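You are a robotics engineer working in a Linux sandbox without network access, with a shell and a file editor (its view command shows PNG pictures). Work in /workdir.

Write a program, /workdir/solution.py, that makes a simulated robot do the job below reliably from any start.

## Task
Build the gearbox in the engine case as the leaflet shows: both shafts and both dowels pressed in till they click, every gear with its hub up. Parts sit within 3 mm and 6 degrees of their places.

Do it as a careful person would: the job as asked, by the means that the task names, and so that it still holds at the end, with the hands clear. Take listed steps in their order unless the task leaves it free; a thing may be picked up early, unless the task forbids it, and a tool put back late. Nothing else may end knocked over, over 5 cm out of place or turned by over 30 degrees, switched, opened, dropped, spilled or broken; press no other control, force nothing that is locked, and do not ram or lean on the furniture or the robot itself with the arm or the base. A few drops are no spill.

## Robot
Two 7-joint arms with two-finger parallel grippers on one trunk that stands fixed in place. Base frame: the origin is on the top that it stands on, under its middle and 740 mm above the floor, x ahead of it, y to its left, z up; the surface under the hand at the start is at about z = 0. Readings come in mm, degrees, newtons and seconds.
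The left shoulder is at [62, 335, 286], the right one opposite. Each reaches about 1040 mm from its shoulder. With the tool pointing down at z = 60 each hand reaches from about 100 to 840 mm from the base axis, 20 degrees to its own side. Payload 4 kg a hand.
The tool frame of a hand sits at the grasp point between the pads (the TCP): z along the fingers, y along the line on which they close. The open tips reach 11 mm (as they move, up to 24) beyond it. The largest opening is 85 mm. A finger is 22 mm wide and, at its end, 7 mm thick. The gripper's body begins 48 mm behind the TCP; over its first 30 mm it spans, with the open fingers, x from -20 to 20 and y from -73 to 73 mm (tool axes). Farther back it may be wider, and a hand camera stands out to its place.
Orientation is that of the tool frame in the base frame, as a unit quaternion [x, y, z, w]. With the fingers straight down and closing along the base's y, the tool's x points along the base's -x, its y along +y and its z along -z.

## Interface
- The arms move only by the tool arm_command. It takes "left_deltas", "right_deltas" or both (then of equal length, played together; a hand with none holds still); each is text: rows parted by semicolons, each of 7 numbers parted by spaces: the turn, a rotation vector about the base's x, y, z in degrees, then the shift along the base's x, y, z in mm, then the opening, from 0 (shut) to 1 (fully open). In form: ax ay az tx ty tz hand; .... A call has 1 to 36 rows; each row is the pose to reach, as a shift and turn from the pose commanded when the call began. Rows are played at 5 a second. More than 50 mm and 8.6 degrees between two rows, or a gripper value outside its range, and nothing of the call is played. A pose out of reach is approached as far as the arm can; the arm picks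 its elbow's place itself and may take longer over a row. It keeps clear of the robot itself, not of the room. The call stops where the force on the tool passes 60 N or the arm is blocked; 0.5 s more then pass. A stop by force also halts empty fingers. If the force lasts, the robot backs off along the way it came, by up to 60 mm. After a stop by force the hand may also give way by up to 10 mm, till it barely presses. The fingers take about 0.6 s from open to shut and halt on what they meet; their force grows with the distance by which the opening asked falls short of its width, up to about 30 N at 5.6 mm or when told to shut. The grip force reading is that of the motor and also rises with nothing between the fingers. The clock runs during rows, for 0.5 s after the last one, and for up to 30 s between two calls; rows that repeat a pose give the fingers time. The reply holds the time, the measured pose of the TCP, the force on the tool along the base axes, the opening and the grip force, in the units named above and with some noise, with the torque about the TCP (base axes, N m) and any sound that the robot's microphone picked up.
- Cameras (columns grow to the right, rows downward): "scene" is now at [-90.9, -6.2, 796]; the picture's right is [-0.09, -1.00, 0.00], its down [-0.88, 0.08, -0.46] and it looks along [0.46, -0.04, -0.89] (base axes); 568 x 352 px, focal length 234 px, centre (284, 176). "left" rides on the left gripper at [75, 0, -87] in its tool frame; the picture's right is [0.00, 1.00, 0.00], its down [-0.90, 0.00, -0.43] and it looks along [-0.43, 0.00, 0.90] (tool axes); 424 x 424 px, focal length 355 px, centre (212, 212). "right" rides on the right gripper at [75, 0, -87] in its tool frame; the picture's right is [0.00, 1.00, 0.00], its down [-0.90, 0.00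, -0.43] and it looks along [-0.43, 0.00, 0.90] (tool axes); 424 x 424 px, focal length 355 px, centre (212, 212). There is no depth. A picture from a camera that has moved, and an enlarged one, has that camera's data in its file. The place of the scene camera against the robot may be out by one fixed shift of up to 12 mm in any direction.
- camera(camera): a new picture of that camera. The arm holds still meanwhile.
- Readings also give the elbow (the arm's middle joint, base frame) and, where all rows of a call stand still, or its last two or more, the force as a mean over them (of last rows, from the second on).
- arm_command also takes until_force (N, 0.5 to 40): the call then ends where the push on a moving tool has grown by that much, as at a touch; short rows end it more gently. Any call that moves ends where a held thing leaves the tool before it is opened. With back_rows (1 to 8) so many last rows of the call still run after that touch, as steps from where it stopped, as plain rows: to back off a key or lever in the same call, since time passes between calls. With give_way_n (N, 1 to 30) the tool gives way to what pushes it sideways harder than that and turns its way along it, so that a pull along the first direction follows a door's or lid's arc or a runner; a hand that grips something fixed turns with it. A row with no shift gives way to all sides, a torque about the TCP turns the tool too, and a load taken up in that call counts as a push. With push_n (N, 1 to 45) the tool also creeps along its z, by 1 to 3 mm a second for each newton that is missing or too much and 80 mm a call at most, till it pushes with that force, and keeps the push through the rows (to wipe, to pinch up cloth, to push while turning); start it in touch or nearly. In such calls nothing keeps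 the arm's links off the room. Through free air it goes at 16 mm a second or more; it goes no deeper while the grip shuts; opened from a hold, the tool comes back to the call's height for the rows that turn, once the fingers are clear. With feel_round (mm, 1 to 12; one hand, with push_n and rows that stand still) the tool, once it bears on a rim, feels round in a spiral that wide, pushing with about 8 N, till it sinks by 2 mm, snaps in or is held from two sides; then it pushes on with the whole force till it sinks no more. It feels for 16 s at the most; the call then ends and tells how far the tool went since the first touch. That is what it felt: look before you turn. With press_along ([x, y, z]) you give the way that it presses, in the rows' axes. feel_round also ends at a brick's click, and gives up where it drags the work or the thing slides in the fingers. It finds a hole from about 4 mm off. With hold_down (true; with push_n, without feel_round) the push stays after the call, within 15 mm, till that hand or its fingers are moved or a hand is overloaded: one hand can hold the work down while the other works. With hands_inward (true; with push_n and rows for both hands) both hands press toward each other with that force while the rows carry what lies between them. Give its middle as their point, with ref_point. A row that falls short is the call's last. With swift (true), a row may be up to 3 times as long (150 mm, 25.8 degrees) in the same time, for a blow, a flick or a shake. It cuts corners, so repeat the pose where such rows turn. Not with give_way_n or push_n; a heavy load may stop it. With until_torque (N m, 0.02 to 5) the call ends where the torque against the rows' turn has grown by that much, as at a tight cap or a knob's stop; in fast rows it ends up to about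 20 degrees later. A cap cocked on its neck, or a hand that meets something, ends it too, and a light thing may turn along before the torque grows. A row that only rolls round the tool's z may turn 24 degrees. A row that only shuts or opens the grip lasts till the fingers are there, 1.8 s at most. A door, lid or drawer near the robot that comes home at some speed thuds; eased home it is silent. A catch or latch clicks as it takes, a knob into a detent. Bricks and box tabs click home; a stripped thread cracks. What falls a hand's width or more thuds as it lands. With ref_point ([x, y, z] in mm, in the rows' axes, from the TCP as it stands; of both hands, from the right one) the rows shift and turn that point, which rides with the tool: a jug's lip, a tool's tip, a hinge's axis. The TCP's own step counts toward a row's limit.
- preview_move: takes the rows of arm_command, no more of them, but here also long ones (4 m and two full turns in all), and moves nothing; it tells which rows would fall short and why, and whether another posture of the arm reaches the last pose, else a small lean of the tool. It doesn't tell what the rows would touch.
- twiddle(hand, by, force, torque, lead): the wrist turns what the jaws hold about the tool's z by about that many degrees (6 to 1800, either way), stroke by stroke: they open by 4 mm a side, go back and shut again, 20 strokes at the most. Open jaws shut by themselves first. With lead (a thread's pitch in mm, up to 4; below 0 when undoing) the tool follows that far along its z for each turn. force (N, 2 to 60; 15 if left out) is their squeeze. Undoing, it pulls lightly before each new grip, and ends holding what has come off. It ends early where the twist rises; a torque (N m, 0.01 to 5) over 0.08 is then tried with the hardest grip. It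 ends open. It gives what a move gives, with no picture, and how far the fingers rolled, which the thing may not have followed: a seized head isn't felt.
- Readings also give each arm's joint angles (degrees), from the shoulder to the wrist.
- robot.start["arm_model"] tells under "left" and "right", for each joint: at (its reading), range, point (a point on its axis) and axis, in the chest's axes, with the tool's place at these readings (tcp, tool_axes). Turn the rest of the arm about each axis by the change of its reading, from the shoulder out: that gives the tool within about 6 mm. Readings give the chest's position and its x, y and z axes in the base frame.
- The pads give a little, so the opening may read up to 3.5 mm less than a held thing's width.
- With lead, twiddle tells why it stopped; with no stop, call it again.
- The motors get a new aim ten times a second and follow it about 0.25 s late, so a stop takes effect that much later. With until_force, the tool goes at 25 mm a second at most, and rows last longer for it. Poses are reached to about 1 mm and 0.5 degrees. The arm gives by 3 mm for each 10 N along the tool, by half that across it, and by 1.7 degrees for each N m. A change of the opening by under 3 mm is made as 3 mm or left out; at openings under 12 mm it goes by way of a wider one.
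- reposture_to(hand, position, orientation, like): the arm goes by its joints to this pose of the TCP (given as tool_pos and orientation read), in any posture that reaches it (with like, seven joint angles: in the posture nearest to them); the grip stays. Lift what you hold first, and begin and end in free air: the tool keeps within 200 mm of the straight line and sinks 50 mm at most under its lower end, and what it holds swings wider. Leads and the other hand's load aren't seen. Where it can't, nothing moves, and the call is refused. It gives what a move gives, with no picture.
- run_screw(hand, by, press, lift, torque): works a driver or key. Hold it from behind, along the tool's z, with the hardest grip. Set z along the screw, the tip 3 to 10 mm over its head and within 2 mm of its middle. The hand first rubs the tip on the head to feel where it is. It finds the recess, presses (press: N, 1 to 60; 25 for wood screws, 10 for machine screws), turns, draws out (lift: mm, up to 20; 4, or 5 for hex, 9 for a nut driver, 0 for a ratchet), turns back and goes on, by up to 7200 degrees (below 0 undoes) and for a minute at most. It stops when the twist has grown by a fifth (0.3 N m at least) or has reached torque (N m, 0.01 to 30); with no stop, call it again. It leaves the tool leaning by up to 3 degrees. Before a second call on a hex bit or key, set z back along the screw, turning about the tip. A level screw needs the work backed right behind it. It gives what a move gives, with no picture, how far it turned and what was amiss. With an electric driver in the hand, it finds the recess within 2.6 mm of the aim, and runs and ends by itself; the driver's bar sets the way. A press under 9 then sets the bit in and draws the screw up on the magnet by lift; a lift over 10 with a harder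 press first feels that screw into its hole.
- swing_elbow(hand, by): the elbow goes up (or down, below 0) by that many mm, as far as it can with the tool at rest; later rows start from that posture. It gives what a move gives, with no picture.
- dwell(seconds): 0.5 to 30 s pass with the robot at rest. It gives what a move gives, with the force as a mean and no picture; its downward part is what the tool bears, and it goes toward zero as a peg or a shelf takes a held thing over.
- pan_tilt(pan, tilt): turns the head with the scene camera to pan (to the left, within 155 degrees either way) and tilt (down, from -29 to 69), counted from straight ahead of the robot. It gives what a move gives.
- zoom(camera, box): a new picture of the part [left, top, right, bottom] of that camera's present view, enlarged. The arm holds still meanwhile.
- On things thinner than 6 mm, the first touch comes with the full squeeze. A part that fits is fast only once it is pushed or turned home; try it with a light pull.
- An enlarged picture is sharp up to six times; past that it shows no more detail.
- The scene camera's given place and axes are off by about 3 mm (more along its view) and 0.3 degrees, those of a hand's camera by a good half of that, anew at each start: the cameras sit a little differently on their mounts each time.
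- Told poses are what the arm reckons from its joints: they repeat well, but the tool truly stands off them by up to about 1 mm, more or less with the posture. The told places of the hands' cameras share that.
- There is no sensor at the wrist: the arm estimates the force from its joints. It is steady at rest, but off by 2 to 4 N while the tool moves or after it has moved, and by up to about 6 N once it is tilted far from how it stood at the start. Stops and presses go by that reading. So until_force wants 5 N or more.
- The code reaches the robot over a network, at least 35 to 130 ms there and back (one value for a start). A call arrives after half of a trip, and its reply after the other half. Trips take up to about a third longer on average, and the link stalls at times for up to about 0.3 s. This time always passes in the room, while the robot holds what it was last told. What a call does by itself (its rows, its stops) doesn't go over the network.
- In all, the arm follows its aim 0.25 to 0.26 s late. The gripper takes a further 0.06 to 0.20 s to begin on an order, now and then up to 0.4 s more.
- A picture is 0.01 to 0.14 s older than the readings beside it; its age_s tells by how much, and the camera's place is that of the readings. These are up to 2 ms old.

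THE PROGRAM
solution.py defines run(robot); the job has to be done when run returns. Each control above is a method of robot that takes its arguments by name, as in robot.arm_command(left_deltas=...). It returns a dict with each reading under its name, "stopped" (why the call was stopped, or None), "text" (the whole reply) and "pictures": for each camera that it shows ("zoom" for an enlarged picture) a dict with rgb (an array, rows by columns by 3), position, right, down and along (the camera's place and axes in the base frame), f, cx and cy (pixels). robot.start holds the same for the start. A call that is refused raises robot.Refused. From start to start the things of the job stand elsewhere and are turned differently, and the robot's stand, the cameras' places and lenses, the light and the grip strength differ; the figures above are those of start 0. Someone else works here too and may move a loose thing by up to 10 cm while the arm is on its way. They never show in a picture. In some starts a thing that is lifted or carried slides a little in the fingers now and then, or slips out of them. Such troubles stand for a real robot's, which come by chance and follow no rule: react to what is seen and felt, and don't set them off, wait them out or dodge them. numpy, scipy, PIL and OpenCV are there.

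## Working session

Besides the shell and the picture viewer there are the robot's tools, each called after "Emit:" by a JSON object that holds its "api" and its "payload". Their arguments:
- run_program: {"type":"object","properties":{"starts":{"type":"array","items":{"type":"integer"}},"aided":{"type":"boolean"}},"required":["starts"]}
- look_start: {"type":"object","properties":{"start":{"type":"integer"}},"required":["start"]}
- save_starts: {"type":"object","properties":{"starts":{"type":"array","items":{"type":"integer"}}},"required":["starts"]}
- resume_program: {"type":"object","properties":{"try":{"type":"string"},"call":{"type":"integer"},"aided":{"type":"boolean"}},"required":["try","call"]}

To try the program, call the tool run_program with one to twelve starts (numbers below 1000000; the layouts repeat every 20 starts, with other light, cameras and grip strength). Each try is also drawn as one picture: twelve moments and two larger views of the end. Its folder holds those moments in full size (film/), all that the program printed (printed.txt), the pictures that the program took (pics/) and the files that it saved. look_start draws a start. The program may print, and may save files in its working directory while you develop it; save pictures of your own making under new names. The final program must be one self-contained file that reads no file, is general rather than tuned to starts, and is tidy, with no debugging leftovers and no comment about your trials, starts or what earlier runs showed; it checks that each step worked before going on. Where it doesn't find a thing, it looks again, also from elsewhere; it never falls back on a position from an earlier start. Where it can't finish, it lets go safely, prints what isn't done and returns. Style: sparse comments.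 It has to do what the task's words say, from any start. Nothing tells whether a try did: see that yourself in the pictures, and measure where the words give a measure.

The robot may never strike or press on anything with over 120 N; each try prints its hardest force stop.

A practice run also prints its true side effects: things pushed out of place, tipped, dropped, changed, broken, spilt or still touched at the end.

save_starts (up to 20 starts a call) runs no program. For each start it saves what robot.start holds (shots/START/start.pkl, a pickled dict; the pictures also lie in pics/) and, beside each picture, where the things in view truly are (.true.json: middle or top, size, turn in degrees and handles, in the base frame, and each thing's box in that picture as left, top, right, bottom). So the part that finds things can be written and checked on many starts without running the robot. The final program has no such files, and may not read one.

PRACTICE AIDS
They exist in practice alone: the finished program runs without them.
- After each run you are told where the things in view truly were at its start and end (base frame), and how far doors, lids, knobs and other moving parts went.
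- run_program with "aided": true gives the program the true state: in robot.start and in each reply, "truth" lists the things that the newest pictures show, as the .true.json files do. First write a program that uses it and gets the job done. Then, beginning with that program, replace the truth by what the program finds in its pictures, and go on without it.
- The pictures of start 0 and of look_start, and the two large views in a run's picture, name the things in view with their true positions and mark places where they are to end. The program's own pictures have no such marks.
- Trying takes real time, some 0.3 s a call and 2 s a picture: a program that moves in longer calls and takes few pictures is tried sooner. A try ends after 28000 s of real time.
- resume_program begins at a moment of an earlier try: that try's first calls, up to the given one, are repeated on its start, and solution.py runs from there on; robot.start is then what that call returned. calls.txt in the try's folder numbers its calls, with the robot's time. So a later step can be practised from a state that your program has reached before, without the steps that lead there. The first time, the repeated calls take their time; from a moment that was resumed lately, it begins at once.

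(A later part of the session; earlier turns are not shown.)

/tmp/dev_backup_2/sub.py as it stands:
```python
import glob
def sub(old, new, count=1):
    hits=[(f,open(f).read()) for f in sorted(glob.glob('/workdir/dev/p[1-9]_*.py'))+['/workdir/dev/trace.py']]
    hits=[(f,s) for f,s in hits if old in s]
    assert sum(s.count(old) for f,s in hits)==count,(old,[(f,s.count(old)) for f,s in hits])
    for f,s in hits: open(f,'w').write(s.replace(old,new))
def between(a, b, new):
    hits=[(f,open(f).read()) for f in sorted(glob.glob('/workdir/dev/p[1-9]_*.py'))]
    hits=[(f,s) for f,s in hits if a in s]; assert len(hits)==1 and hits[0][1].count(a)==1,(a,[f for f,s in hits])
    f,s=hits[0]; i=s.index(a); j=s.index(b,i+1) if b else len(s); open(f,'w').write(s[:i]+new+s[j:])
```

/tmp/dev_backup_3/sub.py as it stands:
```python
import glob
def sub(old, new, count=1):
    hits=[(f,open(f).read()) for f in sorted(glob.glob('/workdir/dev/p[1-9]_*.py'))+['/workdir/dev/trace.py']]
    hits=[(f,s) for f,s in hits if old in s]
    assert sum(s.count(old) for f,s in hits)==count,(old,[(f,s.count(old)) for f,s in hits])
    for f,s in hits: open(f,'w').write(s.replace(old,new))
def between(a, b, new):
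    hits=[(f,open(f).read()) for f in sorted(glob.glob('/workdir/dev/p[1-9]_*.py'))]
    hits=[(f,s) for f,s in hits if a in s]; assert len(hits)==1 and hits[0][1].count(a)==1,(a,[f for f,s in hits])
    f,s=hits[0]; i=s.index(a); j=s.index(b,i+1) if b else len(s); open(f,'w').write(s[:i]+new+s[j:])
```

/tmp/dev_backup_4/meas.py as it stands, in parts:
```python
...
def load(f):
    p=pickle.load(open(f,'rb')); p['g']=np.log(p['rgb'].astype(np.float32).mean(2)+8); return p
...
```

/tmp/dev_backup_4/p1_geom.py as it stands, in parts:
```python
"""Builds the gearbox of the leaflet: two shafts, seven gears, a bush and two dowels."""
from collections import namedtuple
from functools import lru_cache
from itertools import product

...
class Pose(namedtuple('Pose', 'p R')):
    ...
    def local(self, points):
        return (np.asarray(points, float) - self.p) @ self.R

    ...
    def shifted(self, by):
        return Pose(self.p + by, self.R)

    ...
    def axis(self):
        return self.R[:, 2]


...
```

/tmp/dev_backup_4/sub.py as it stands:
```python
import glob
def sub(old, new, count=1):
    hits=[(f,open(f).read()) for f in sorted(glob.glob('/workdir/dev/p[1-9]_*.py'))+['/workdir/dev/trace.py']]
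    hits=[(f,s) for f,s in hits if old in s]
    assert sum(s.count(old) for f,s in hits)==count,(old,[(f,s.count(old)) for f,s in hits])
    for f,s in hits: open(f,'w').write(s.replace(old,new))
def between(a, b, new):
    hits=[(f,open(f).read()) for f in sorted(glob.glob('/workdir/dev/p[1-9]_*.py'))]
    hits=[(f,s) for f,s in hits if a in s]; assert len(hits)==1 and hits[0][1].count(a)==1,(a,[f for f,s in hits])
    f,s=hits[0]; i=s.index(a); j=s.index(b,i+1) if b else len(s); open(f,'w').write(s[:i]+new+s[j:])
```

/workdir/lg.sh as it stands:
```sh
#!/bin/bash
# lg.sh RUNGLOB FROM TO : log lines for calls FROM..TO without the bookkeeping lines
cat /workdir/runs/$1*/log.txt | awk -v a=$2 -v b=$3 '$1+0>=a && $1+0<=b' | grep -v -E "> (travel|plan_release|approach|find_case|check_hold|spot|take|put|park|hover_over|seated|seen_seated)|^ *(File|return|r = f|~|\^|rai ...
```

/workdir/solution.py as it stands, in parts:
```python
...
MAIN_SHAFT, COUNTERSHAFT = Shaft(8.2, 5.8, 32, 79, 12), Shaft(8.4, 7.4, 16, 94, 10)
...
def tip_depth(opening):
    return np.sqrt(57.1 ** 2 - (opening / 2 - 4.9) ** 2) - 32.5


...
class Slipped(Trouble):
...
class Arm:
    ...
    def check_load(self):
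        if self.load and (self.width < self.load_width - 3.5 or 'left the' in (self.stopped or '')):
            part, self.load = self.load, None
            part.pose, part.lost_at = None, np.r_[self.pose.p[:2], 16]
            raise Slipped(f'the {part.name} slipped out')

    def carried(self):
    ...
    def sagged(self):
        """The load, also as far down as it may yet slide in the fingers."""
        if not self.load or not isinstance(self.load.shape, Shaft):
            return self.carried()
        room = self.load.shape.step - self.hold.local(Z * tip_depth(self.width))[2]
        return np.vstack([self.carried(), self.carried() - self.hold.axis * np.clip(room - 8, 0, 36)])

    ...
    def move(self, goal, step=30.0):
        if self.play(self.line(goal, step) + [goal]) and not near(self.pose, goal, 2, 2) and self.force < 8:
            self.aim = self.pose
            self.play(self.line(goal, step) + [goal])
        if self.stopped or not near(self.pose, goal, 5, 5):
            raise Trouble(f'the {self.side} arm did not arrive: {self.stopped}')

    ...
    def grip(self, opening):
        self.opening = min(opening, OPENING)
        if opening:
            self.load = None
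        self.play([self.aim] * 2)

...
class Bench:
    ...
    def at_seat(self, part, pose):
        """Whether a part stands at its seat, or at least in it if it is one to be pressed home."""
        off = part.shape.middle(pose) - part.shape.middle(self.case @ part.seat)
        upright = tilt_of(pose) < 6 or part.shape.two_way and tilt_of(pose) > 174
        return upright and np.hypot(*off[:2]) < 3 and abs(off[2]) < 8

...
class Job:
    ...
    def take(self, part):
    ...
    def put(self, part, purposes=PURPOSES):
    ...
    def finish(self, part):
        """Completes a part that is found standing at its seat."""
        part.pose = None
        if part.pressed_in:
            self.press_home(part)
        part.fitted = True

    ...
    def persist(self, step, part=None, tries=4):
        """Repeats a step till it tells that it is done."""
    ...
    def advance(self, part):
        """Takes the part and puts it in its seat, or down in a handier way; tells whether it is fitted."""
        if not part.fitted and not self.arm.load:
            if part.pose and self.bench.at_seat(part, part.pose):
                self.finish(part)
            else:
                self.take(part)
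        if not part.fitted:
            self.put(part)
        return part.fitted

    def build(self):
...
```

```bash
cd /workdir; sed -n 1,42p dev/p4_arm.py; cat dev/drops.py; grep -n "entry" dev/p5_bench.py dev/p2_shapes.py; sed -n '/^class Part/,/^class Bench/p' dev/p5_bench.py
```

```text
# ---------------------------------------------------------------- arms

UPPER_ARM, FOREARM, HAND = 420.8, 314.4, 309.5
OPENING = 85.0
HAND_BODY = np.vstack([block((-21, 21), (-40, 40), (-80, -47), 5), cylinder(33, -82, count=32),
                       cylinder(44, *range(-82, -180, -8), count=40), cylinder(50, *range(-180, -350, -12), count=32),
                       block((-55, -30), (-22, 22), (-130, -78), 8), block((45, 101), (-17, 17), (-123, -77), 8),
                       block((30, 83), (-46, 46), (-173, -122), 10)])


def tip_depth(opening):
    return np.sqrt(57.1 ** 2 - (opening / 2 - 4.9) ** 2) - 32.5


def finger(opening):
    """Points on one pad and on the links behind it, in the tool frame."""
    half, tip = opening / 2, tip_depth(opening)
    links = strokes([(0, half + 8, tip - 6), (0, half + 12, tip - 14), (0, half + 13, tip - 38),
                     (0, half + 32, tip - 52), (0, max(half + 32, 62), -66), (0, 68, -100)], 4)[:, :3]
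    links = np.vstack([links + x * X * (1 + (links[:, 2:] < tip - 38) * .4) for x in (-11, -5, 0, 5, 11)])
    return block((-11, 11), (half, half + 7), (tip - 38, tip), 3), links


@lru_cache(None)
def hand_points(opening):
    pad, links = finger(opening)
    return np.vstack([pad, pad * [1, -1, 1]]), np.vstack([links, links * [1, -1, 1], HAND_BODY])


def between(start, goal, step):
    """Poses on the straight way to a goal, at most a step and 8 degrees apart."""
    spin = Rotation.from_matrix(goal.R @ start.R.T).as_rotvec()
    shift = goal.p - start.p
    count = int(max(np.linalg.norm(shift) / step, np.degrees(np.linalg.norm(spin)) / 8)) + 1
    return [Pose(start.p + t * shift, Rotation.from_rotvec(t * spin).as_matrix() @ start.R)
            for t in np.arange(1, count + 1) / count]


class Slipped(Trouble):
    pass


# ======================= deliberate drops (development only) =======================
MAX_TROUBLES = 25
_put, _dropped = Job.put, set()
def _dropping(self, part, *a):
    global _RNG
    if '_RNG' not in globals(): _RNG = np.random.default_rng(int(abs(self.arms[0].lens.pose.p.sum()) * 1e4) + SEED)
    chance = DROP_CHANCE[type(part.shape).__name__ if part.shape is not DOWEL else 'Dowel']
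    first = part.name not in _dropped
    if first and not (part.shape is DOWEL and _RNG.random() < .3): _dropped.add(part.name)
    if first and _RNG.random() < chance:
        arm, b = self.arm, self.bench; space = self.space()
        for _ in range(60):
            p = b.case.at([_RNG.uniform(-125, 85), _RNG.uniform(-60, 55), 0]) if _RNG.random() < IN_CASE else b.board.at([_RNG.uniform(-330, 330), _RNG.uniform(-140, 140), 0])
            pitch = _RNG.choice([0, 0, 15, -15]) if _RNG.random() > FLIP else _RNG.choice([60, -60])
            R = tool_axes(_RNG.uniform(0, 360), pitch)
            pose = self.over(Pose(p - R @ part.shape.middle(arm.hold), R), _RNG.uniform(70, 150))
            if space.posture(pose) is not None and space.roomy(pose, 12): break
        else: return _put(self, part, *a)
        self.travel(pose); arm.grip(arm.width + 15); arm.play([arm.aim] * 3)
        part.pose, part.lost_at = None, np.r_[pose.p[:2], 16]
        _log('DROPPED', part.name, b.case.local(pose.p), 'TROUBLE the %s slipped out' % part.name); _S['troubles'].append('%d:drop %s' % (_S['n'], part.name[:14]))
        raise Slipped('dropped')
    return _put(self, part, *a)
Job.put = _dropping
dev/p5_bench.py:14:        self.entry = BOSS_TOP if shape is DOWEL else DECK if self.pressed_in else SHAFT_TOP
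class Part:
    def __init__(self, name, shape, place, level):
        self.name, self.shape = name, shape
        self.seat = Pose(np.r_[place, level].astype(float), np.eye(3))
        self.pose = self.lost_at = None
        self.fitted = False
        self.tried = []
        self.misses = self.fumbles = 0
        self.pressed_in = isinstance(shape, Shaft) or shape is DOWEL
        self.entry = BOSS_TOP if shape is DOWEL else DECK if self.pressed_in else SHAFT_TOP


def tilt_of(pose):
    return angle(pose.axis, Z)


def covers(outline, pose, point, margin=0.0):
    corners = cv2.convexHull(outline[:, :2].astype(np.float32))
    return cv2.pointPolygonTest(corners, tuple(pose.local(point)[:2].tolist()), True) > -margin


def outdone(picture, shape, fit):
    """Whether a gear of another size fits better in the same place."""
    rivals = [gear for gear in SILVER + BLACK if gear is not shape and isinstance(shape, Gear) and fit.score < CLEAR]
    return any(polish(picture, gear, fit.pose, SLACK).score > fit.score + .05 for gear in rivals)


def confirms(shape, pose, earlier):
    return angle(pose.axis, earlier.axis) < 6 and np.linalg.norm(shape.middle(pose) - shape.middle(earlier)) < 8


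def likely_places(view, shape, middle):
    rough = sweep(view, shape, middle, tilts(13, 26), peaks=10, cell=2)
    return [shape.middle(fit.pose) for fit in distinct(rough, shape, 12)[:6]]


def peaks_of(field, view, middle, least, apart):
    """Points at the height of the view's middle where a field over the view is high, highest first."""
    found = []
    while len(found) < 8 and field.max() > least:
        place = cv2.minMaxLoc(field)[3]
        found.append(view.lift(place, middle[2]))
        cv2.circle(field, place, int(apart * view.density(middle)), -1, -1)
    return found


def busy_spots(view, middle):
    """Where edges run in all directions, as they do on a gear."""
    edges = view.directions(.7)
    every, real, imag = (cv2.GaussianBlur(field, (0, 0), 8 * view.density(middle))
                         for field in (np.abs(edges), edges.real.copy(), edges.imag.copy()))
    return peaks_of(every - np.hypot(real, imag), view, middle, .15, 35)


def fine_detail(view):
    logs = np.log(view.rgb + 12)
    return cv2.GaussianBlur(logs, (0, 0), .8) - cv2.GaussianBlur(logs, (0, 0), 6)


def novelty(view, earlier):
    """High on the edges that none of the earlier views has; lower where a part hid the ground in them."""
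    now, around, edges = fine_detail(view), np.ones((3, 3)), np.abs(view.edges(.7))
    excess = np.min([np.maximum(now - cv2.dilate(then, around), cv2.erode(then, around) - now).max(2)
                     for then in map(fine_detail, earlier)], 0)
    return np.clip(10 * excess - .3, 0, 1) * edges / (edges + 4 * FAINT ** 2) * view.mask * (.3 + .7 * earlier[0].mask)


def steel_spots(view, middle):
    """Where small patches of bright bare steel show."""
    warm, green, bright = tints(cv2.GaussianBlur(view.rgb, (0, 0), 1))
    table = green > np.percentile(green, 90) - .03
    steel = (np.clip((.07 - green) / .05, 0, 1) * np.clip((.33 - warm + np.median(warm[table])) / .12, 0, 1)
             * np.clip((bright - np.median(bright[table]) + .1) / .25, 0, 1) * view.mask)
    near, far = (cv2.GaussianBlur(steel, (0, 0), size * view.density(middle)) for size in (3, 14))
    return peaks_of(near - 2 * far, view, middle, .1, 14)


Record = namedtuple('Record', 'picture board case')
SLACK = 4, 4, 3, 5, 5, 5


class Bench:
```

```bash
cd /workdir; sed -n 1,22p dev/p1_geom.py; python3 - <<'EOF'
import sys; sys.path.insert(0,'dev')
from sub import sub
sub('''class Slipped(Trouble):
    pass
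''','''class Slipped(Trouble):
    pass


class Slid(Trouble):
    pass
''')
sub('''        if self.load and (self.width < self.load_width - 3.5 or 'left the' in (self.stopped or '')):
            part, self.load = self.load, None
            part.pose, part.lost_at = None, np.r_[self.pose.p[:2], 16]
            raise Slipped(f'the {part.name} slipped out')
''','''        part, gone = self.load, 'left the' in (self.stopped or '')
        if not part or not gone and self.width > self.load_width - 3.5:
            return
        if not gone and isinstance(part.shape, Shaft) and part.pose.axis[2] > .7 and abs(self.width - 12) < 2.5:
            self.hold = self.hold.shifted(self.hold.axis * (self.tip_level() - part.shape.step - 1))
            part.pose, self.load_width = self.pose @ self.hold, self.width
            raise Slid(f'the {part.name} hangs by its thin end')
        self.load, part.pose, part.lost_at = None, None, np.r_[self.pose.p[:2], 16]
        raise Slipped(f'the {part.name} slipped out')

    def tip_level(self):
        """How far above the foot of the load the finger tips are."""
        return self.hold.local(Z * tip_depth(self.width))[2]
''')
sub('''        room = self.load.shape.step - self.hold.local(Z * tip_depth(self.width))[2]
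''','''        room = self.load.shape.height - self.tip_level()
''')
sub('''        if not part.fitted and not self.arm.load:
            if part.pose and self.bench.at_seat(part, part.pose):
                self.finish(part)
            else:
                self.take(part)
        if not part.fitted:
            self.put(part)
        return part.fitted
''','''        with suppress(Slid):
            if not part.fitted and not self.arm.load:
                if part.pose and self.bench.at_seat(part, part.pose):
                    self.finish(part)
                else:
                    self.take(part)
            if not part.fitted:
                self.put(part)
        return part.fitted
''')
sub('''from collections import namedtuple
''','''from collections import namedtuple
from contextlib import suppress
''')
EOF
cat > dev/thin.py <<'EOF'


# ======================= main shaft taken by its thin end (development only) =======================
_take, _settle, _T = Job.take, Arm.settle, {}
def _thin(self, part):
    _take(self, part)
    if part.shape is not MAIN_SHAFT or _T: return
    arm = self.arm
    rng = np.random.default_rng(int(abs(self.arms[0].lens.pose.p.sum()) * 1e4))
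    slide, late = rng.uniform(37, 54), rng.random() < .5
    hold, width = arm.hold, arm.load_width
    _T['done'] = 1; _S['troubles'].append('thin %.0f %s' % (slide, 'late' if late else 'rack'))
    arm.move(arm.aim.shifted(-40 * Z), 10); arm.grip(30); arm.move(arm.aim.shifted(slide * Z), 10); arm.grip(0)
    arm.load, arm.hold, arm.load_width = part, hold, arm.width if late else width
    if late:
        arm.move(arm.aim.shifted(50 * Z), 10); _T['width'] = width
    else:
        arm.move(arm.aim.shifted(Z), 10)
def _late(self, q):
    if 'width' in _T and self.load: self.load_width = _T.pop('width')
    return _settle(self, q)
Job.take, Arm.settle = _thin, _late
def _short(self):
    for arm in self.arms: self.persist(arm.wake)
    self.persist(self.survey)
    for part in self.bench.parts[:2]: self.persist(lambda: self.advance(part), part, 20)
Job.build = _short
EOF
./mk.sh; cat dev/thin.py >> solution.py; python3 -m py_compile solution.py; diff <(cat /tmp/final_v2.py) <(sed '/=== development tracer/,$d' solution.py)
```

```text
"""Builds the gearbox of the leaflet: two shafts, seven gears, a bush and two dowels."""
from collections import namedtuple
from functools import lru_cache
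from itertools import product

import cv2
import numpy as np
from scipy.ndimage import map_coordinates
from scipy.spatial.transform import Rotation

X, Y, Z = np.eye(3)


class Trouble(Exception):
    """A step did not work; the caller may try it again."""


def unit(v):
    return np.asarray(v, float) / np.linalg.norm(v, axis=-1, keepdims=True)


def turn(axis, degrees):
2a3
> from contextlib import suppress
688a690,693
> class Slid(Trouble):
>     pass
> 
> 
729,732c734,746
<         if self.load and (self.width < self.load_width - 3.5 or 'left the' in (self.stopped or '')):
<             part, self.load = self.load, None
<             part.pose, part.lost_at = None, np.r_[self.pose.p[:2], 16]
<             raise Slipped(f'the {part.name} slipped out')
---
>         part, gone = self.load, 'left the' in (self.stopped or '')
>         if not part or not gone and self.width > self.load_width - 3.5:
>             return
>         if not gone and isinstance(part.shape, Shaft) and part.pose.axis[2] > .7 and abs(self.width - 12) < 2.5:
>             self.hold = self.hold.shifted(self.hold.axis * (self.tip_level() - part.shape.step - 1))
>             part.pose, self.load_width = self.pose @ self.hold, self.width
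>             raise Slid(f'the {part.name} hangs by its thin end')
>         self.load, part.pose, part.lost_at = None, None, np.r_[self.pose.p[:2], 16]
>         raise Slipped(f'the {part.name} slipped out')
> 
>     def tip_level(self):
>         """How far above the foot of the load the finger tips are."""
>         return self.hold.local(Z * tip_depth(self.width))[2]
741c755
<         room = self.load.shape.step - self.hold.local(Z * tip_depth(self.width))[2]
---
>         room = self.load.shape.height - self.tip_level()
1878,1884c1892,1899
<         if not part.fitted and not self.arm.load:
<             if part.pose and self.bench.at_seat(part, part.pose):
<                 self.finish(part)
<             else:
<                 self.take(part)
<         if not part.fitted:
<             self.put(part)
---
>         with suppress(Slid):
>             if not part.fitted and not self.arm.load:
>                 if part.pose and self.bench.at_seat(part, part.pose):
>                     self.finish(part)
>                 else:
>                     self.take(part)
>             if not part.fitted:
>                 self.put(part)
1912a1928,1929
> 
> 
```

Emit:
{"api": "run_program", "payload": {"starts": [180,181,182,183,184,186,187,188], "aided": true}}

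```text
start 180: the program ran to its end; ended at 129 s after 70 calls; force stops 0; side effects: none; picture: runs/100_start180/film.png
truly, at the start (base frame, mm): largest silver gear middle [201.0, 300.0, 15.0], turned 144.0 degrees; small black gear middle [457.0, -138.0, 20.0], turned -168.0 degrees; large silver gear middle [341.0, 234.0, 20.0], turned -17.0 degrees; middle black gear middle [275.0, -330.0, 20.0], turned -90.0 degrees; small silver gear middle [441.0, 57.0, 20.0], turned 95.0 degrees; large black gear middle [200.0, -289.0, 14.0], turned -86.0 degrees; smallest silver gear middle [233.0, 156.0, 20.0], turned 115.0 degrees; bronze bush middle [297.0, -425.0, 6.0], turned 160.0 degrees; black main shaft middle [440.0, -230.0, 71.0], turned -90.0 degrees; silver countershaft middle [440.0, -290.0, 71.0], turned -90.0 degrees; hollow dowel middle [500.0, 59.0, 5.0], turned 135.0 degrees; hollow dowel middle [420.0, -115.0, 17.0], turned -4.0 degrees; left engine case middle [321.0, -40.0, 27.0], turned -90.0 degrees; gearbox parts board middle [350.0, -40.0, 15.0], turned -90.0 degrees; gearbox leaflet middle [625.0, -40.0, 133.0], turned -90.0 degrees
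truly, at the end (base frame, mm): largest silver gear middle [201.0, 300.0, 15.0], turned 144.0 degrees; small black gear middle [457.0, -138.0, 20.0], turned -168.0 degrees; large silver gear middle [341.0, 234.0, 20.0], turned -17.0 degrees; middle black gear middle [275.0, -330.0, 20.0], turned -90.0 degrees; small silver gear middle [441.0, 57.0, 20.0], turned 95.0 degrees; large black gear middle [200.0, -289.0, 14.0], turned -86.0 degrees; smallest silver gear middle [233.0, 156.0, 20.0], turned 115.0 degrees; bronze bush middle [297.0, -425.0, 6.0], turned 160.0 degrees; black main shaft middle [325.0, -62.0, 75.0], turned -75.0 degrees; silver countershaft middle [325.0, -103.0, 75.0], turned -59.0 degrees; hollow dowel middle [500.0, 59.0, 5.0], turned 135.0 degrees; hollow dowel middle [420.0, -115.0, 17.0], turned -4.0 degrees; orange shop t-shirt middle [408.0, 533.0, 44.0], its own corners (two of the hem, then the upper outer ends) [[400.0, 627.0, 3.0], [426.0, 523.0, 2.0], [279.0, 614.0, 12.0], [467.0, 602.0, 1.0]], the middle of its top edge [376.0, 423.0, 5.0], 12% lying open
Not fitted: largest silver gear, large silver gear, small black gear, small silver gear, middle black gear, smallest silver gear, large black gear, bronze bush, first dowel, second dowel
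fitted 2, 70 calls, sim 129 s, real 119 s ['thin 46 rack']

start 181: the program ran to its end; ended at 128 s after 70 calls; force stops 0; side effects: none; picture: runs/100_start181/film.png
truly, at the start (base frame, mm): largest silver gear middle [223.0, 175.0, 20.0], turned -74.0 degrees; small black gear middle [384.0, -223.0, 20.0], turned -66.0 degrees; large silver gear middle [427.0, 305.0, 20.0], turned 36.0 degrees; middle black gear middle [185.0, -326.0, 8.0], turned -21.0 degrees; small silver gear middle [475.0, 84.0, 20.0], turned -78.0 degrees; large black gear middle [180.0, -84.0, 8.0], turned 13.0 degrees; smallest silver gear middle [269.0, 288.0, 20.0], turned -101.0 degrees; bronze bush middle [245.0, -422.0, 6.0], turned -161.0 degrees; black main shaft middle [440.0, -230.0, 71.0], turned -90.0 degrees; silver countershaft middle [440.0, -290.0, 71.0], turned -90.0 degrees; hollow dowel middle [461.0, -137.0, 17.0], turned 101.0 degrees; hollow dowel middle [424.0, -31.0, 18.0], turned -73.0 degrees; left engine case middle [321.0, -40.0, 27.0], turned -90.0 degrees; gearbox parts board middle [350.0, -40.0, 15.0], turned -90.0 degrees; gearbox leaflet middle [618.0, -31.0, 133.0], turned -90.0 degrees
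truly, at the end (base frame, mm): largest silver gear middle [223.0, 175.0, 20.0], turned -73.0 degrees; small black gear middle [384.0, -223.0, 20.0], turned -66.0 degrees; large silver gear middle [427.0, 305.0, 20.0], turned 36.0 degrees; middle black gear middle [185.0, -326.0, 8.0], turned -21.0 degrees; small silver gear middle [475.0, 84.0, 20.0], turned -78.0 degrees; large black gear middle [180.0, -84.0, 8.0], turned 13.0 degrees; smallest silver gear middle [269.0, 288.0, 20.0], turned -101.0 degrees; bronze bush middle [245.0, -422.0, 6.0], turned -161.0 degrees; black main shaft middle [325.0, -62.0, 75.0], turned -45.0 degrees; silver countershaft middle [325.0, -103.0, 75.0], turned -59.0 degrees; hollow dowel middle [461.0, -137.0, 17.0], turned 101.0 degrees; hollow dowel middle [424.0, -31.0, 18.0], turned -73.0 degrees; orange shop t-shirt middle [408.0, 533.0, 44.0], its own corners (two of the hem, then the upper outer ends) [[400.0, 627.0, 3.0], [426.0, 523.0, 2.0], [279.0, 614.0, 12.0], [467.0, 602.0, 1.0]], the middle of its top edge [376.0, 423.0, 5.0], 12% lying open
Not fitted: largest silver gear, large silver gear, small black gear, small silver gear, middle black gear, smallest silver gear, large black gear, bronze bush, first dowel, second dowel
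fitted 2, 70 calls, sim 128 s, real 121 s ['thin 47 rack']

start 182: the program ran to its end; ended at 254 s after 117 calls; force stops 0; side effects: none; picture: runs/100_start182/film.png
truly, at the start (base frame, mm): largest silver gear middle [237.0, 308.0, 20.0], turned 127.0 degrees; small black gear middle [475.0, 150.0, 20.0], turned 147.0 degrees; large silver gear middle [296.0, 426.0, 15.0], turned -55.0 degrees; middle black gear middle [196.0, -278.0, 8.0], turned -45.0 degrees; small silver gear middle [457.0, 35.0, 20.0], turned 3.0 degrees; large black gear middle [180.0, -62.0, 8.0], turned -147.0 degrees; smallest silver gear middle [197.0, 181.0, 8.0], turned 133.0 degrees; bronze bush middle [476.0, -248.0, 18.0], turned -88.0 degrees; black main shaft middle [440.0, -130.0, 71.0], turned -90.0 degrees; silver countershaft middle [440.0, -190.0, 71.0], turned -90.0 degrees; hollow dowel middle [290.0, 199.0, 17.0], turned 53.0 degrees; hollow dowel middle [411.0, 203.0, 17.0], turned 169.0 degrees; left engine case middle [321.0, 60.0, 27.0], turned -90.0 degrees; gearbox parts board middle [350.0, 60.0, 15.0], turned -90.0 degrees; gearbox leaflet middle [616.0, 7.0, 133.0], turned -91.0 degrees
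truly, at the end (base frame, mm): largest silver gear middle [237.0, 308.0, 20.0], turned 127.0 degrees; small black gear middle [475.0, 150.0, 20.0], turned 147.0 degrees; large silver gear middle [296.0, 426.0, 15.0], turned -55.0 degrees; middle black gear middle [196.0, -278.0, 8.0], turned -45.0 degrees; small silver gear middle [457.0, 35.0, 20.0], turned 3.0 degrees; large black gear middle [180.0, -62.0, 8.0], turned -147.0 degrees; smallest silver gear middle [197.0, 181.0, 8.0], turned 133.0 degrees; bronze bush middle [476.0, -248.0, 18.0], turned -88.0 degrees; black main shaft middle [325.0, 38.0, 75.0], turned -67.0 degrees; silver countershaft middle [325.0, -3.0, 75.0], turned -59.0 degrees; hollow dowel middle [290.0, 199.0, 17.0], turned 53.0 degrees; hollow dowel middle [411.0, 203.0, 17.0], turned 169.0 degrees; orange shop t-shirt middle [407.0, 633.0, 44.0], its own corners (two of the hem, then the upper outer ends) [[399.0, 727.0, 3.0], [426.0, 623.0, 2.0], [279.0, 714.0, 12.0], [467.0, 702.0, 1.0]], the middle of its top edge [375.0, 523.0, 5.0], 12% lying open
Not fitted: largest silver gear, large silver gear, small black gear, small silver gear, middle black gear, smallest silver gear, large black gear, bronze bush, first dowel, second dowel
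fitted 2, 117 calls, sim 254 s, real 232 s ['thin 45 late']

start 183: the program ran to its end; ended at 147 s after 71 calls; force stops 0; side effects: none; picture: runs/100_start183/film.png
truly, at the start (base frame, mm): largest silver gear middle [127.0, 121.0, 8.0], turned 13.0 degrees; small black gear middle [248.0, -228.0, 20.0], turned -175.0 degrees; large silver gear middle [405.0, 318.0, 17.0], turned 160.0 degrees; middle black gear middle [205.0, -357.0, 20.0], turned -38.0 degrees; small silver gear middle [313.0, 138.0, 20.0], turned -112.0 degrees; large black gear middle [150.0, -121.0, 14.0], turned -84.0 degrees; smallest silver gear middle [149.0, 266.0, 8.0], turned 57.0 degrees; black main shaft middle [390.0, -230.0, 71.0], turned -90.0 degrees; silver countershaft middle [390.0, -290.0, 71.0], turned -90.0 degrees; hollow dowel middle [364.0, 109.0, 17.0], turned -90.0 degrees; gearbox leaflet middle [565.0, -91.0, 133.0], turned -90.0 degrees; gearbox parts board middle [300.0, -40.0, 15.0], turned -90.0 degrees; left engine case middle [271.0, -40.0, 27.0], turned -90.0 degrees
truly, at the end (base frame, mm): largest silver gear middle [127.0, 121.0, 8.0], turned 13.0 degrees; small black gear middle [248.0, -228.0, 20.0], turned -175.0 degrees; large silver gear middle [405.0, 318.0, 17.0], turned 160.0 degrees; middle black gear middle [205.0, -357.0, 20.0], turned -38.0 degrees; small silver gear middle [313.0, 138.0, 20.0], turned -112.0 degrees; large black gear middle [150.0, -121.0, 14.0], turned -84.0 degrees; smallest silver gear middle [149.0, 266.0, 8.0], turned 57.0 degrees; bronze bush middle [271.0, -373.0, 18.0], turned 36.0 degrees; black main shaft middle [275.0, -62.0, 75.0], turned -61.0 degrees; silver countershaft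 middle [275.0, -103.0, 75.0], turned -30.0 degrees; hollow dowel middle [364.0, 109.0, 17.0], turned -90.0 degrees; orange shop t-shirt middle [358.0, 533.0, 44.0], its own corners (two of the hem, then the upper outer ends) [[350.0, 627.0, 3.0], [376.0, 523.0, 2.0], [229.0, 614.0, 12.0], [417.0, 602.0, 1.0]], the middle of its top edge [326.0, 423.0, 5.0], 12% lying open
Not fitted: largest silver gear, large silver gear, small black gear, small silver gear, middle black gear, smallest silver gear, large black gear, bronze bush, first dowel, second dowel
fitted 2, 71 calls, sim 147 s, real 125 s ['thin 39 rack']

start 184: the program ran to its end; ended at 371 s after 186 calls; force stops 0; side effects: none; picture: runs/100_start184/film.png
truly, at the start (base frame, mm): largest silver gear middle [235.0, 286.0, 20.0], turned -122.0 degrees; small black gear middle [449.0, 34.0, 20.0], turned 32.0 degrees; large silver gear middle [430.0, 296.0, 20.0], turned -16.0 degrees; middle black gear middle [183.0, -326.0, 8.0], turned 73.0 degrees; small silver gear middle [469.0, 101.0, 20.0], turned 113.0 degrees; large black gear middle [199.0, -107.0, 14.0], turned -139.0 degrees; smallest silver gear middle [191.0, 185.0, 8.0], turned -30.0 degrees; bronze bush middle [204.0, -418.0, 6.0], turned 160.0 degrees; black main shaft middle [440.0, -230.0, 71.0], turned -90.0 degrees; silver countershaft middle [440.0, -290.0, 71.0], turned -90.0 degrees; hollow dowel middle [310.0, 118.0, 17.0], turned 146.0 degrees; hollow dowel middle [501.0, 177.0, 5.0], turned 177.0 degrees; left engine case middle [321.0, -40.0, 27.0], turned -90.0 degrees; gearbox parts board middle [350.0, -40.0, 15.0], turned -90.0 degrees; gearbox leaflet middle [621.0, 4.0, 133.0],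 turned -87.0 degrees
truly, at the end (base frame, mm): largest silver gear middle [235.0, 286.0, 20.0], turned -122.0 degrees; small black gear middle [449.0, 34.0, 20.0], turned 32.0 degrees; large silver gear middle [430.0, 296.0, 20.0], turned -16.0 degrees; middle black gear middle [183.0, -326.0, 8.0], turned 73.0 degrees; small silver gear middle [469.0, 101.0, 20.0], turned 113.0 degrees; large black gear middle [199.0, -107.0, 14.0], turned -139.0 degrees; smallest silver gear middle [191.0, 185.0, 8.0], turned -30.0 degrees; bronze bush middle [204.0, -418.0, 6.0], turned 160.0 degrees; black main shaft middle [325.0, -62.0, 75.0], turned 130.0 degrees; silver countershaft middle [325.0, -103.0, 75.0], turned -31.0 degrees; hollow dowel middle [310.0, 118.0, 17.0], turned 146.0 degrees; hollow dowel middle [501.0, 177.0, 5.0], turned 177.0 degrees; orange shop t-shirt middle [407.0, 533.0, 44.0], its own corners (two of the hem, then the upper outer ends) [[399.0, 627.0, 3.0], [426.0, 523.0, 2.0], [279.0, 614.0, 12.0], [467.0, 602.0, 1.0]], the middle of its top edge [376.0, 423.0, 5.0], 12% lying open
Not fitted: largest silver gear, large silver gear, small black gear, small silver gear, middle black gear, smallest silver gear, large black gear, bronze bush, first dowel, second dowel
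fitted 2, 186 calls, sim 370 s, real 287 s ['thin 47 late', '47:black main shaft hangs by its thin end', "47:BUG IndexError('list index out of range')", '81:black main shaft is not where it was']

start 186: the program ran to its end; ended at 148 s after 76 calls; force stops 0; side effects: none; picture: runs/100_start186/film.png
truly, at the start (base frame, mm): largest silver gear middle [175.0, 319.0, 20.0], turned 154.0 degrees; small black gear middle [440.0, 88.0, 15.0], turned 49.0 degrees; large silver gear middle [200.0, 437.0, 8.0], turned -54.0 degrees; middle black gear middle [194.0, -245.0, 20.0], turned 138.0 degrees; small silver gear middle [423.0, 176.0, 20.0], turned 103.0 degrees; large black gear middle [121.0, -70.0, 8.0], turned 12.0 degrees; smallest silver gear middle [134.0, 196.0, 8.0], turned 145.0 degrees; bronze bush middle [351.0, -172.0, 18.0], turned 95.0 degrees; black main shaft middle [390.0, -130.0, 71.0], turned -90.0 degrees; silver countershaft middle [390.0, -190.0, 71.0], turned -90.0 degrees; hollow dowel middle [392.0, 229.0, 17.0], turned -38.0 degrees; hollow dowel middle [422.0, -162.0, 17.0], turned 177.0 degrees; gearbox leaflet middle [575.0, 47.0, 133.0], turned -88.0 degrees; left engine case middle [271.0, 60.0, 27.0], turned -90.0 degrees; gearbox parts board middle [300.0, 60.0, 15.0], turned -90.0 degrees; orange shop t-shirt middle [358.0, 633.0, 44.0], its own corners (two of the hem, then the upper outer ends) [[350.0, 727.0, 3.0], [376.0, 623.0, 2.0], [229.0, 714.0, 12.0], [417.0, 702.0, 1.0]], the middle of its top edge [326.0, 523.0, 5.0], 12% lying open
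truly, at the end (base frame, mm): largest silver gear middle [175.0, 319.0, 20.0], turned 154.0 degrees; small black gear middle [440.0, 88.0, 15.0], turned 49.0 degrees; large silver gear middle [200.0, 437.0, 8.0], turned -54.0 degrees; middle black gear middle [194.0, -245.0, 20.0], turned 138.0 degrees; small silver gear middle [423.0, 176.0, 20.0], turned 103.0 degrees; large black gear middle [121.0, -70.0, 8.0], turned 12.0 degrees; smallest silver gear middle [134.0, 196.0, 8.0], turned 145.0 degrees; bronze bush middle [351.0, -172.0, 18.0], turned 95.0 degrees; black main shaft middle [275.0, 38.0, 75.0], turned -46.0 degrees; silver countershaft middle [275.0, -3.0, 75.0], turned -45.0 degrees; hollow dowel middle [392.0, 229.0, 17.0], turned -38.0 degrees; hollow dowel middle [422.0, -162.0, 17.0], turned 177.0 degrees; orange shop t-shirt middle [358.0, 633.0, 44.0], its own corners (two of the hem, then the upper outer ends) [[350.0, 727.0, 3.0], [376.0, 623.0, 2.0], [229.0, 714.0, 12.0], [417.0, 702.0, 1.0]], the middle of its top edge [326.0, 523.0, 5.0], 12% lying open
Not fitted: largest silver gear, large silver gear, small black gear, small silver gear, middle black gear, smallest silver gear, large black gear, bronze bush, first dowel, second dowel
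fitted 2, 76 calls, sim 148 s, real 138 s ['thin 40 late']

start 187: the program ran to its end; ended at 168 s after 89 calls; force stops 0; side effects: none; picture: runs/100_start187/film.png
truly, at the start (base frame, mm): largest silver gear middle [133.0, 68.0, 8.0], turned 101.0 degrees; small black gear middle [414.0, -190.0, 20.0], turned -126.0 degrees; large silver gear middle [341.0, 222.0, 20.0], turned 113.0 degrees; middle black gear middle [175.0, -357.0, 20.0], turned 16.0 degrees; small silver gear middle [378.0, 114.0, 20.0], turned -121.0 degrees; large black gear middle [153.0, -131.0, 15.0], turned 56.0 degrees; smallest silver gear middle [202.0, 193.0, 20.0], turned 81.0 degrees; bronze bush middle [378.0, -438.0, 18.0], turned 7.0 degrees; black main shaft middle [390.0, -280.0, 71.0], turned -90.0 degrees; silver countershaft middle [390.0, -340.0, 71.0], turned -90.0 degrees; hollow dowel middle [427.0, -55.0, 17.0], turned 134.0 degrees; gearbox leaflet middle [561.0, -59.0, 133.0], turned -88.0 degrees; gearbox parts board middle [300.0, -90.0, 15.0], turned -90.0 degrees; left engine case middle [271.0, -90.0, 27.0], turned -90.0 degrees
truly, at the end (base frame, mm): largest silver gear middle [133.0, 68.0, 8.0], turned 101.0 degrees; small black gear middle [414.0, -190.0, 20.0], turned -126.0 degrees; large silver gear middle [341.0, 222.0, 20.0], turned 113.0 degrees; middle black gear middle [175.0, -357.0, 20.0], turned 16.0 degrees; small silver gear middle [378.0, 114.0, 20.0], turned -121.0 degrees; large black gear middle [153.0, -131.0, 15.0], turned 56.0 degrees; smallest silver gear middle [202.0, 193.0, 20.0], turned 81.0 degrees; bronze bush middle [378.0, -438.0, 18.0], turned 7.0 degrees; black main shaft middle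 [275.0, -112.0, 75.0], turned -32.0 degrees; silver countershaft middle [275.0, -153.0, 75.0], turned -45.0 degrees; hollow dowel middle [427.0, -55.0, 17.0], turned 134.0 degrees; orange shop t-shirt middle [357.0, 483.0, 44.0], its own corners (two of the hem, then the upper outer ends) [[349.0, 577.0, 3.0], [376.0, 473.0, 2.0], [229.0, 564.0, 12.0], [417.0, 552.0, 1.0]], the middle of its top edge [326.0, 373.0, 5.0], 12% lying open
Not fitted: largest silver gear, large silver gear, small black gear, small silver gear, middle black gear, smallest silver gear, large black gear, bronze bush, first dowel, second dowel
fitted 2, 89 calls, sim 168 s, real 140 s ['thin 45 late', '39:black main shaft hangs by its thin end', "39:BUG IndexError('list index out of range')"]

start 188: the program ran to its end; ended at 301 s after 137 calls; force stops 0; side effects: none; picture: runs/100_start188/film.png
truly, at the start (base frame, mm): largest silver gear middle [126.0, 190.0, 8.0], turned 3.0 degrees; small black gear middle [418.0, 128.0, 20.0], turned 112.0 degrees; large silver gear middle [422.0, 381.0, 20.0], turned 166.0 degrees; middle black gear middle [207.0, -198.0, 20.0], turned 61.0 degrees; small silver gear middle [356.0, 265.0, 20.0], turned -143.0 degrees; large black gear middle [310.0, -174.0, 20.0], turned -51.0 degrees; smallest silver gear middle [219.0, 396.0, 20.0], turned 159.0 degrees; bronze bush middle [272.0, -248.0, 18.0], turned -113.0 degrees; black main shaft middle [390.0, -130.0, 71.0], turned -90.0 degrees; silver countershaft middle [390.0, -190.0, 71.0], turned -90.0 degrees; gearbox leaflet middle [566.0, 108.0, 133.0], turned -93.0 degrees; gearbox parts board middle [300.0, 60.0, 15.0], turned -90.0 degrees; left engine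 case middle [271.0, 60.0, 27.0], turned -90.0 degrees; orange shop t-shirt middle [358.0, 633.0, 44.0], its own corners (two of the hem, then the upper outer ends) [[350.0, 727.0, 3.0], [376.0, 623.0, 2.0], [229.0, 714.0, 12.0], [417.0, 702.0, 1.0]], the middle of its top edge [326.0, 523.0, 5.0], 12% lying open
truly, at the end (base frame, mm): largest silver gear middle [126.0, 190.0, 8.0], turned 3.0 degrees; small black gear middle [418.0, 128.0, 20.0], turned 112.0 degrees; large silver gear middle [422.0, 381.0, 20.0], turned 166.0 degrees; middle black gear middle [207.0, -198.0, 20.0], turned 61.0 degrees; small silver gear middle [356.0, 265.0, 20.0], turned -143.0 degrees; large black gear middle [310.0, -174.0, 20.0], turned -51.0 degrees; smallest silver gear middle [219.0, 396.0, 20.0], turned 159.0 degrees; black main shaft middle [275.0, 38.0, 75.0], turned -146.0 degrees; silver countershaft middle [275.0, -3.0, 75.0], turned -60.0 degrees; orange shop t-shirt middle [358.0, 633.0, 44.0], its own corners (two of the hem, then the upper outer ends) [[350.0, 727.0, 3.0], [376.0, 623.0, 2.0], [229.0, 714.0, 12.0], [417.0, 702.0, 1.0]], the middle of its top edge [326.0, 523.0, 5.0], 12% lying open
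Not fitted: largest silver gear, large silver gear, small black gear, small silver gear, middle black gear, smallest silver gear, large black gear, bronze bush, first dowel, second dowel
fitted 2, 137 calls, sim 301 s, real 237 s ['thin 49 late', '46:black main shaft hangs by its thin end', "46:BUG IndexError('list index out of range')"]
```

```bash
cd /workdir; grep -A12 BUG runs/100_start187/log.txt | grep -E "File|Error" | tail -3; echo ---180; ./lg.sh 100_start180 33 52 150; echo ---182; ./lg.sh 100_start182 33 100 150 | grep -v "\. rep" | head -70
```

```text
  File "solution.py", line 2052, in _late
  File "solution.py", line 835, in settle
  File "solution.py", line 740, in check_load
---180
 33 62.9 . arm r [ 440. -230. 84.4] az120 t0.1 F [1.4 1.2 0.1] w 16.8 
 34 64.1 . arm r [ 440. -229.9 84.6] az120 t0.1 F [1.1 1. 1.9] w 30.0 
 35 66.0 . arm r [ 439.7 -230.2 130.9] az120 t0.1 F [ 0.4 0.5 -0.7] w 30.0 
 36 67.4 . arm r [ 439.7 -230.2 130.7] az120 t0.1 F [ 0.5 0.2 -0.7] w 12.0 
 37 68.4 . arm r [ 439.6 -229.3 131.3] az120 t0.1 F [ 0.5 -0.3 0.1] w 12.0 
 37 68.4 > advance black main shaft
 37 68.4 = fit 0.0 [325.9 -62.2 124.6] open 24
 38 69.7 . arm r [ 439.5 -229.6 180.4] az120 t0.1 F [ 1.6 0.2 -1.7] w 12.0 
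 39 72.0 . arm r [325. -62.2 181.7] az135 t0.3 F [ 1.5 -0.5 -1.2] w 12.0 
 40 72.0 ~ refine 0.88 [325.5 -61.1 27.1] moved [-0. 0.7 0.1] tilt 0.0
 41 72.0 ~ polish 0.52 [ 0.5 0.2 48.8] moved [ 0. 0.2 -0.8] tilt 179.9
 41 72.0 ~ polish 0.76 [ 0.4 0.2 58.7] moved [-0. 0. 0.] tilt 179.9
 41 72.0 = True TRUE [326.0, -62.0, 122.0] t0 err [-1. 0.4 1. ] t0
 41 72.0 = fit 0.0 [325.8 -61.6 133.8] open 24
 41 72.0 > press_in black main shaft
 42 74.1 . arm r {'uf': 8} [325.5 -61.9 160.1] az135 t0.1 F [0.2 0.6 0.3] w 12.0 
 43 78.8 . arm r {'uf': 8} [325.5 -61.5 136.2] az135 t0.1 F [ 1. 0.6 -0.5] w 12.0 ['row 19 : FORCE']
 44 81.0 . arm r {'uf': 30} [325.3 -61.6 134.1] az135 t0.3 F [-1.5 -1.8 19.3] w 12.0 ['heard: snap']
 45 81.8 . arm r [325.3 -61.6 134.1] az135 t0.3 F [2.1 1.4 1.3] w 12.0 
 46 83.0 . arm r [325.1 -61.8 133. ] az135 t0.3 F [2.1 0.7 1.1] w 23.9 
 47 85.1 . arm r [325.1 -61.8 246. ] az135 t0.3 F [ 0.5 1.2 -0.6] w 23.9 
 47 85.1 > press_home black main shaft
 47 85.1 > advance silver countershaft
 48 88.8 . rep r [ 438.6 -288.7 184.4] az60 t0.2 F [ 0.5 -0.2 0.4] w 23.9 
 49 90.2 . arm r [ 438.7 -288.8 184.4] az60 t0.2 F [1.4 0.2 0.4] w 50.0 
 49 90.2 > examine silver countershaft
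 50 90.2 ~ find 0.84 [ 440.8 -289.4 72.4] moved [ 1.4 -0.3 1.3] tilt 0.1
 50 90.2 ~ polish 0.84 [ 440.8 -289.4 72.4] moved [0.2 0.5 1.4] tilt 0.1
 50 90.2 ~ refine 0.85 [ 440.5 -290. 71. ] moved [-0.1 -0.2 0. ] tilt 0.0
 50 90.2 = True TRUE [440.0, -290.0, 71.0] t0 err [ 0.5 -0. 0. ] t0
 51 96.9 . arm r [ 440.8 -289.7 184.5] az60 t0.2 F [ 1.2 0.9 -0.3] w 30.0 
 51 96.9 = grasp 3.4 right [ 440.5 -290. 84.5] w 16 open 30
 52 98.9 . arm r [ 440. -289.7 104.8] az60 t0.2 F [2.2 0.7 1.4] w 30.0 
---182
 33 71.7 . arm r [ 439.8 -129. 85.1] az105 t0.2 F [ 0.2 -1.7 -0.5] w 16.7 
 34 73.0 . arm r [ 439.8 -129. 85.1] az105 t0.2 F [ 0. -1.4 -0.7] w 29.9 
 35 74.8 . arm r [ 439.7 -128.9 130.3] az105 t0.3 F [-0.4 -1.1 -0.2] w 29.9 
 36 76.0 . arm r [ 439.7 -128.9 130.1] az105 t0.3 F [-0.4 -1.1 -0.1] w 12.1 
 37 78.0 . arm r [ 439.8 -129.3 180.1] az105 t0.3 F [-0.5 -1.3 -2.2] w 12.1 
 37 78.0 = fit 0.0 [324.1 38.5 88.8] open 24
 38 80.3 . arm r [324.1 39. 147.7] az120 t0.3 F [-0.9 -2.6 1.6] w 12.1 
 39 80.3 ~ refine 0.77 [325. 38.9 27.3] moved [1. 0.2 0.3] tilt 0.0
 40 80.3 ~ polish 0.52 [ 0.3 -0.2 12.5] moved [ 0. -0.2 -1.3] tilt 179.8
 40 80.3 ~ polish 0.62 [ 0.4 0.2 58.7] moved [-0. 0. 0.1] tilt 179.7
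 40 80.3 = True TRUE [325.0, 37.0, 89.0] t3 err [-0.8 2.2 0. ] t0
 40 80.3 = fit 0.0 [325. 38.7 134. ] open 24
 41 82.2 . arm r [323.6 38.5 180.3] az120 t0.3 F [-1.4 -0.6 -2.1] w 12.1 
 42 83.2 . arm r [324.9 38.6 191.6] az120 t0.3 F [ 0.1 -1.6 -2.1] w 12.1 
 43 83.2 ~ refine 0.89 [324.7 39.1 27.4] moved [-0.3 0.2 0.1] tilt 0.0
 44 83.2 ~ polish 0.66 [ 0.4 0.1 58.7] moved [-0. -0.1 0.1] tilt 179.7
 44 83.2 ~ polish 0.66 [ 0.4 0.1 58.8] moved [-0. -0. 0.1] tilt 179.7
 44 83.2 = True TRUE [326.0, 36.0, 132.0] t3 err [-1.2 2.8 0.9] t0
 44 83.2 = fit 0.0 [324.7 38.9 134.1] open 24
 44 83.2 > press_in black main shaft
 45 86.2 . arm r {'uf': 8} [324.2 38.8 150.7] az120 t0.3 F [ 0. -1.2 -1.2] w 12.1 
 46 88.2 . arm r {'uf': 8} [324.3 39.6 147.7] az120 t0.3 F [-0.6 -1.7 -0.5] w 12.1 ['row 7 : FORCE']
 47 105.4 . arm r {'push_n': 10, 'feel_round': 3.0, 'press_along': [0, 0, -1]} [322.7 40.2 146. ] az121 t0.5 F [ 0.7 -0.1 5.1] w 11.7 ['the right tool
 48 106.6 . arm r [320.9 39.2 151.8] az120 t0.4 F [-1. -1.4 -2.3] w 11.7 
 49 107.6 . arm r [323.2 40.5 155.9] az120 t0.5 F [-0.5 -1.7 -2.3] w 11.7 
 50 109.2 . arm r [325.2 38.7 191.5] az120 t0.6 F [ 0.3 -1.3 -1.8] w 11.7 
 50 109.2 > advance black main shaft
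 50 109.2 = fit 0.0 [324.7 38.9 134.1] open 24
 51 110.3 . arm r [325.1 38.6 191.2] az120 t0.6 F [ 0.5 -1.3 -1.8] w 11.7 
 52 110.3 ~ refine 0.88 [324.9 39.1 27.3] moved [ 0.2 -0. -0.1] tilt 0.0
 53 110.3 ~ polish 0.62 [ 0.4 0.1 58. ] moved [-0. -0. -0.7] tilt 179.7
 53 110.3 ~ polish 0.61 [ 0.4 0.1 58. ] moved [-0. -0. -0.4] tilt 179.7
 53 110.3 = True TRUE [327.0, 36.0, 134.0] t5 err [-1.5 2.7 -1.2] t0
 53 110.3 = fit 0.0 [324.9 38.9 133.7] open 24
 53 110.3 > press_in black main shaft
 54 113.2 . arm r {'uf': 8} [325. 38.9 150.2] az120 t0.6 F [-1.6 -1. -1.5] w 11.7 
 55 115.3 . arm r {'uf': 8} [325.5 38.8 146.3] az120 t0.6 F [-0.2 -0.9 -1.4] w 11.7 ['row 7 : FORCE']
 56 132.6 . arm r {'push_n': 10, 'feel_round': 4.5, 'press_along': [0, 0, -1]} [321.5 37.1 144.6] az120 t1.1 F [1.5 0.1 5.8] w 12.1 ['the right tool w
 57 133.8 . arm r [318.5 35.2 149.3] az120 t0.3 F [-0.4 -1.3 -1.5] w 12.1 
 58 134.8 . arm r [321.6 37.3 155.5] az120 t1.2 F [-1.2 -2.4 -2.8] w 12.1 
 59 136.4 . arm r [324.9 39.4 191.5] az120 t0.2 F [ 0.2 -2.5 -3.1] w 12.1 
 59 136.4 > advance black main shaft
 59 136.4 = fit 0.0 [324.9 38.9 133.7] open 24
 60 137.5 . arm r [324.9 39.3 191.4] az120 t0.2 F [ 0.2 -2.3 -3.2] w 12.1 
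 61 137.5 ~ refine 0.88 [324.9 39.2 27.3] moved [-0.1 0.1 -0.1] tilt 0.0
 62 137.5 ~ polish 0.64 [ 0.4 0.1 57.8] moved [-0. -0. -0.6] tilt 179.7
 62 137.5 ~ polish 0.62 [ 0.4 0.1 57.3] moved [-0. -0. -0.3] tilt 179.7
 62 137.5 = True TRUE [327.0, 36.0, 136.0] t6 err [-2. 3.6 -2.7] t0
 62 137.5 = fit 0.0 [324.9 39. 133.3] open 24
 62 137.5 > press_in black main shaft
 63 140.4 . arm r {'uf': 8} [325.3 39.2 149.5] az120 t0.2 F [-0.3 -0.2 -1. ] w 12.1 
 64 142.7 . arm r {'uf': 8} [325.3 39.8 144.5] az120 t0.2 F [ 0.1 0. -2.3] w 12.1 ['row 8 : FORCE']
 65 159.9 . arm r {'push_n': 10, 'feel_round': 6.0, 'press_along': [0, 0, -1]} [323.5 35.3 142.9] az121 t1.1 F [ 2.7 -0.5 7.8] w 12.1 ['the right tool
 66 161.1 . arm r [320.8 33.2 147.7] az121 t0.5 F [ 2.2 -2. -1.7] w 12.1 
 67 162.1 . arm r [324.3 35. 152.8] az121 t0.9 F [ 1. -1.1 -2.1] w 12.1 
 68 163.7 . arm r [325.4 39. 191. ] az120 t0.3 F [-0.3 -1.4 -0.4] w 12.1 
 68 163.7 = stand 0.0 [ 309.7 -159.9 125.1] open 24
 69 166.4 . arm r [ 309.5 -159.8 170.5] az75 t0.3 F [-0.9 -2.4 -2.5] w 12.1 
 70 166.4 ~ polish 0.67 [ 0.4 0. 55.3] moved [-0. -0.1 -2.8] tilt 179.7
 70 166.4 ~ polish 0.66 [ 0.4 0. 55.2] moved [-0. 0. -0.3] tilt 179.7
 70 166.4 = True TRUE [309.0, -162.0, 117.0] t4 err [ 0.4 2.4 -1.8] t0
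 70 166.4 = stand 0.0 [ 309.8 -159.9 122.3] open 24
 71 169.3 . arm r {'uf': 8} [ 310.1 -160. 130.3] az75 t0.3 F [ 0.9 -0.7 -1.6] w 12.1 
 72 170.9 . arm r {'uf': 6} [ 310.4 -159.6 122.2] az75 t0.2 F [ 0.7 -2.1 -1.3] w 12.1 
 73 172.1 . arm r [ 310.4 -159.6 122.3] az75 t0.2 F [ 0.6 -2.1 0. ] w 24.0 
 74 173.5 . arm r [ 310.3 -160.3 167.2] az75 t0.2 F [ 0. -0.6 -0.7] w 24.0 
 74 173.5 > advance black main shaft
 75 175.7 . arm r [ 311.3 -158.7 180.6] az60 t0.4 F [-0.7 -1.9 -0.3] w 49.9 
 75 175.7 > examine black main shaft
 76 175.7 ~ find 0.86 [ 309.6 -164.6 69.9] moved [-0.7 -5.3 2.9] tilt 0.2
```

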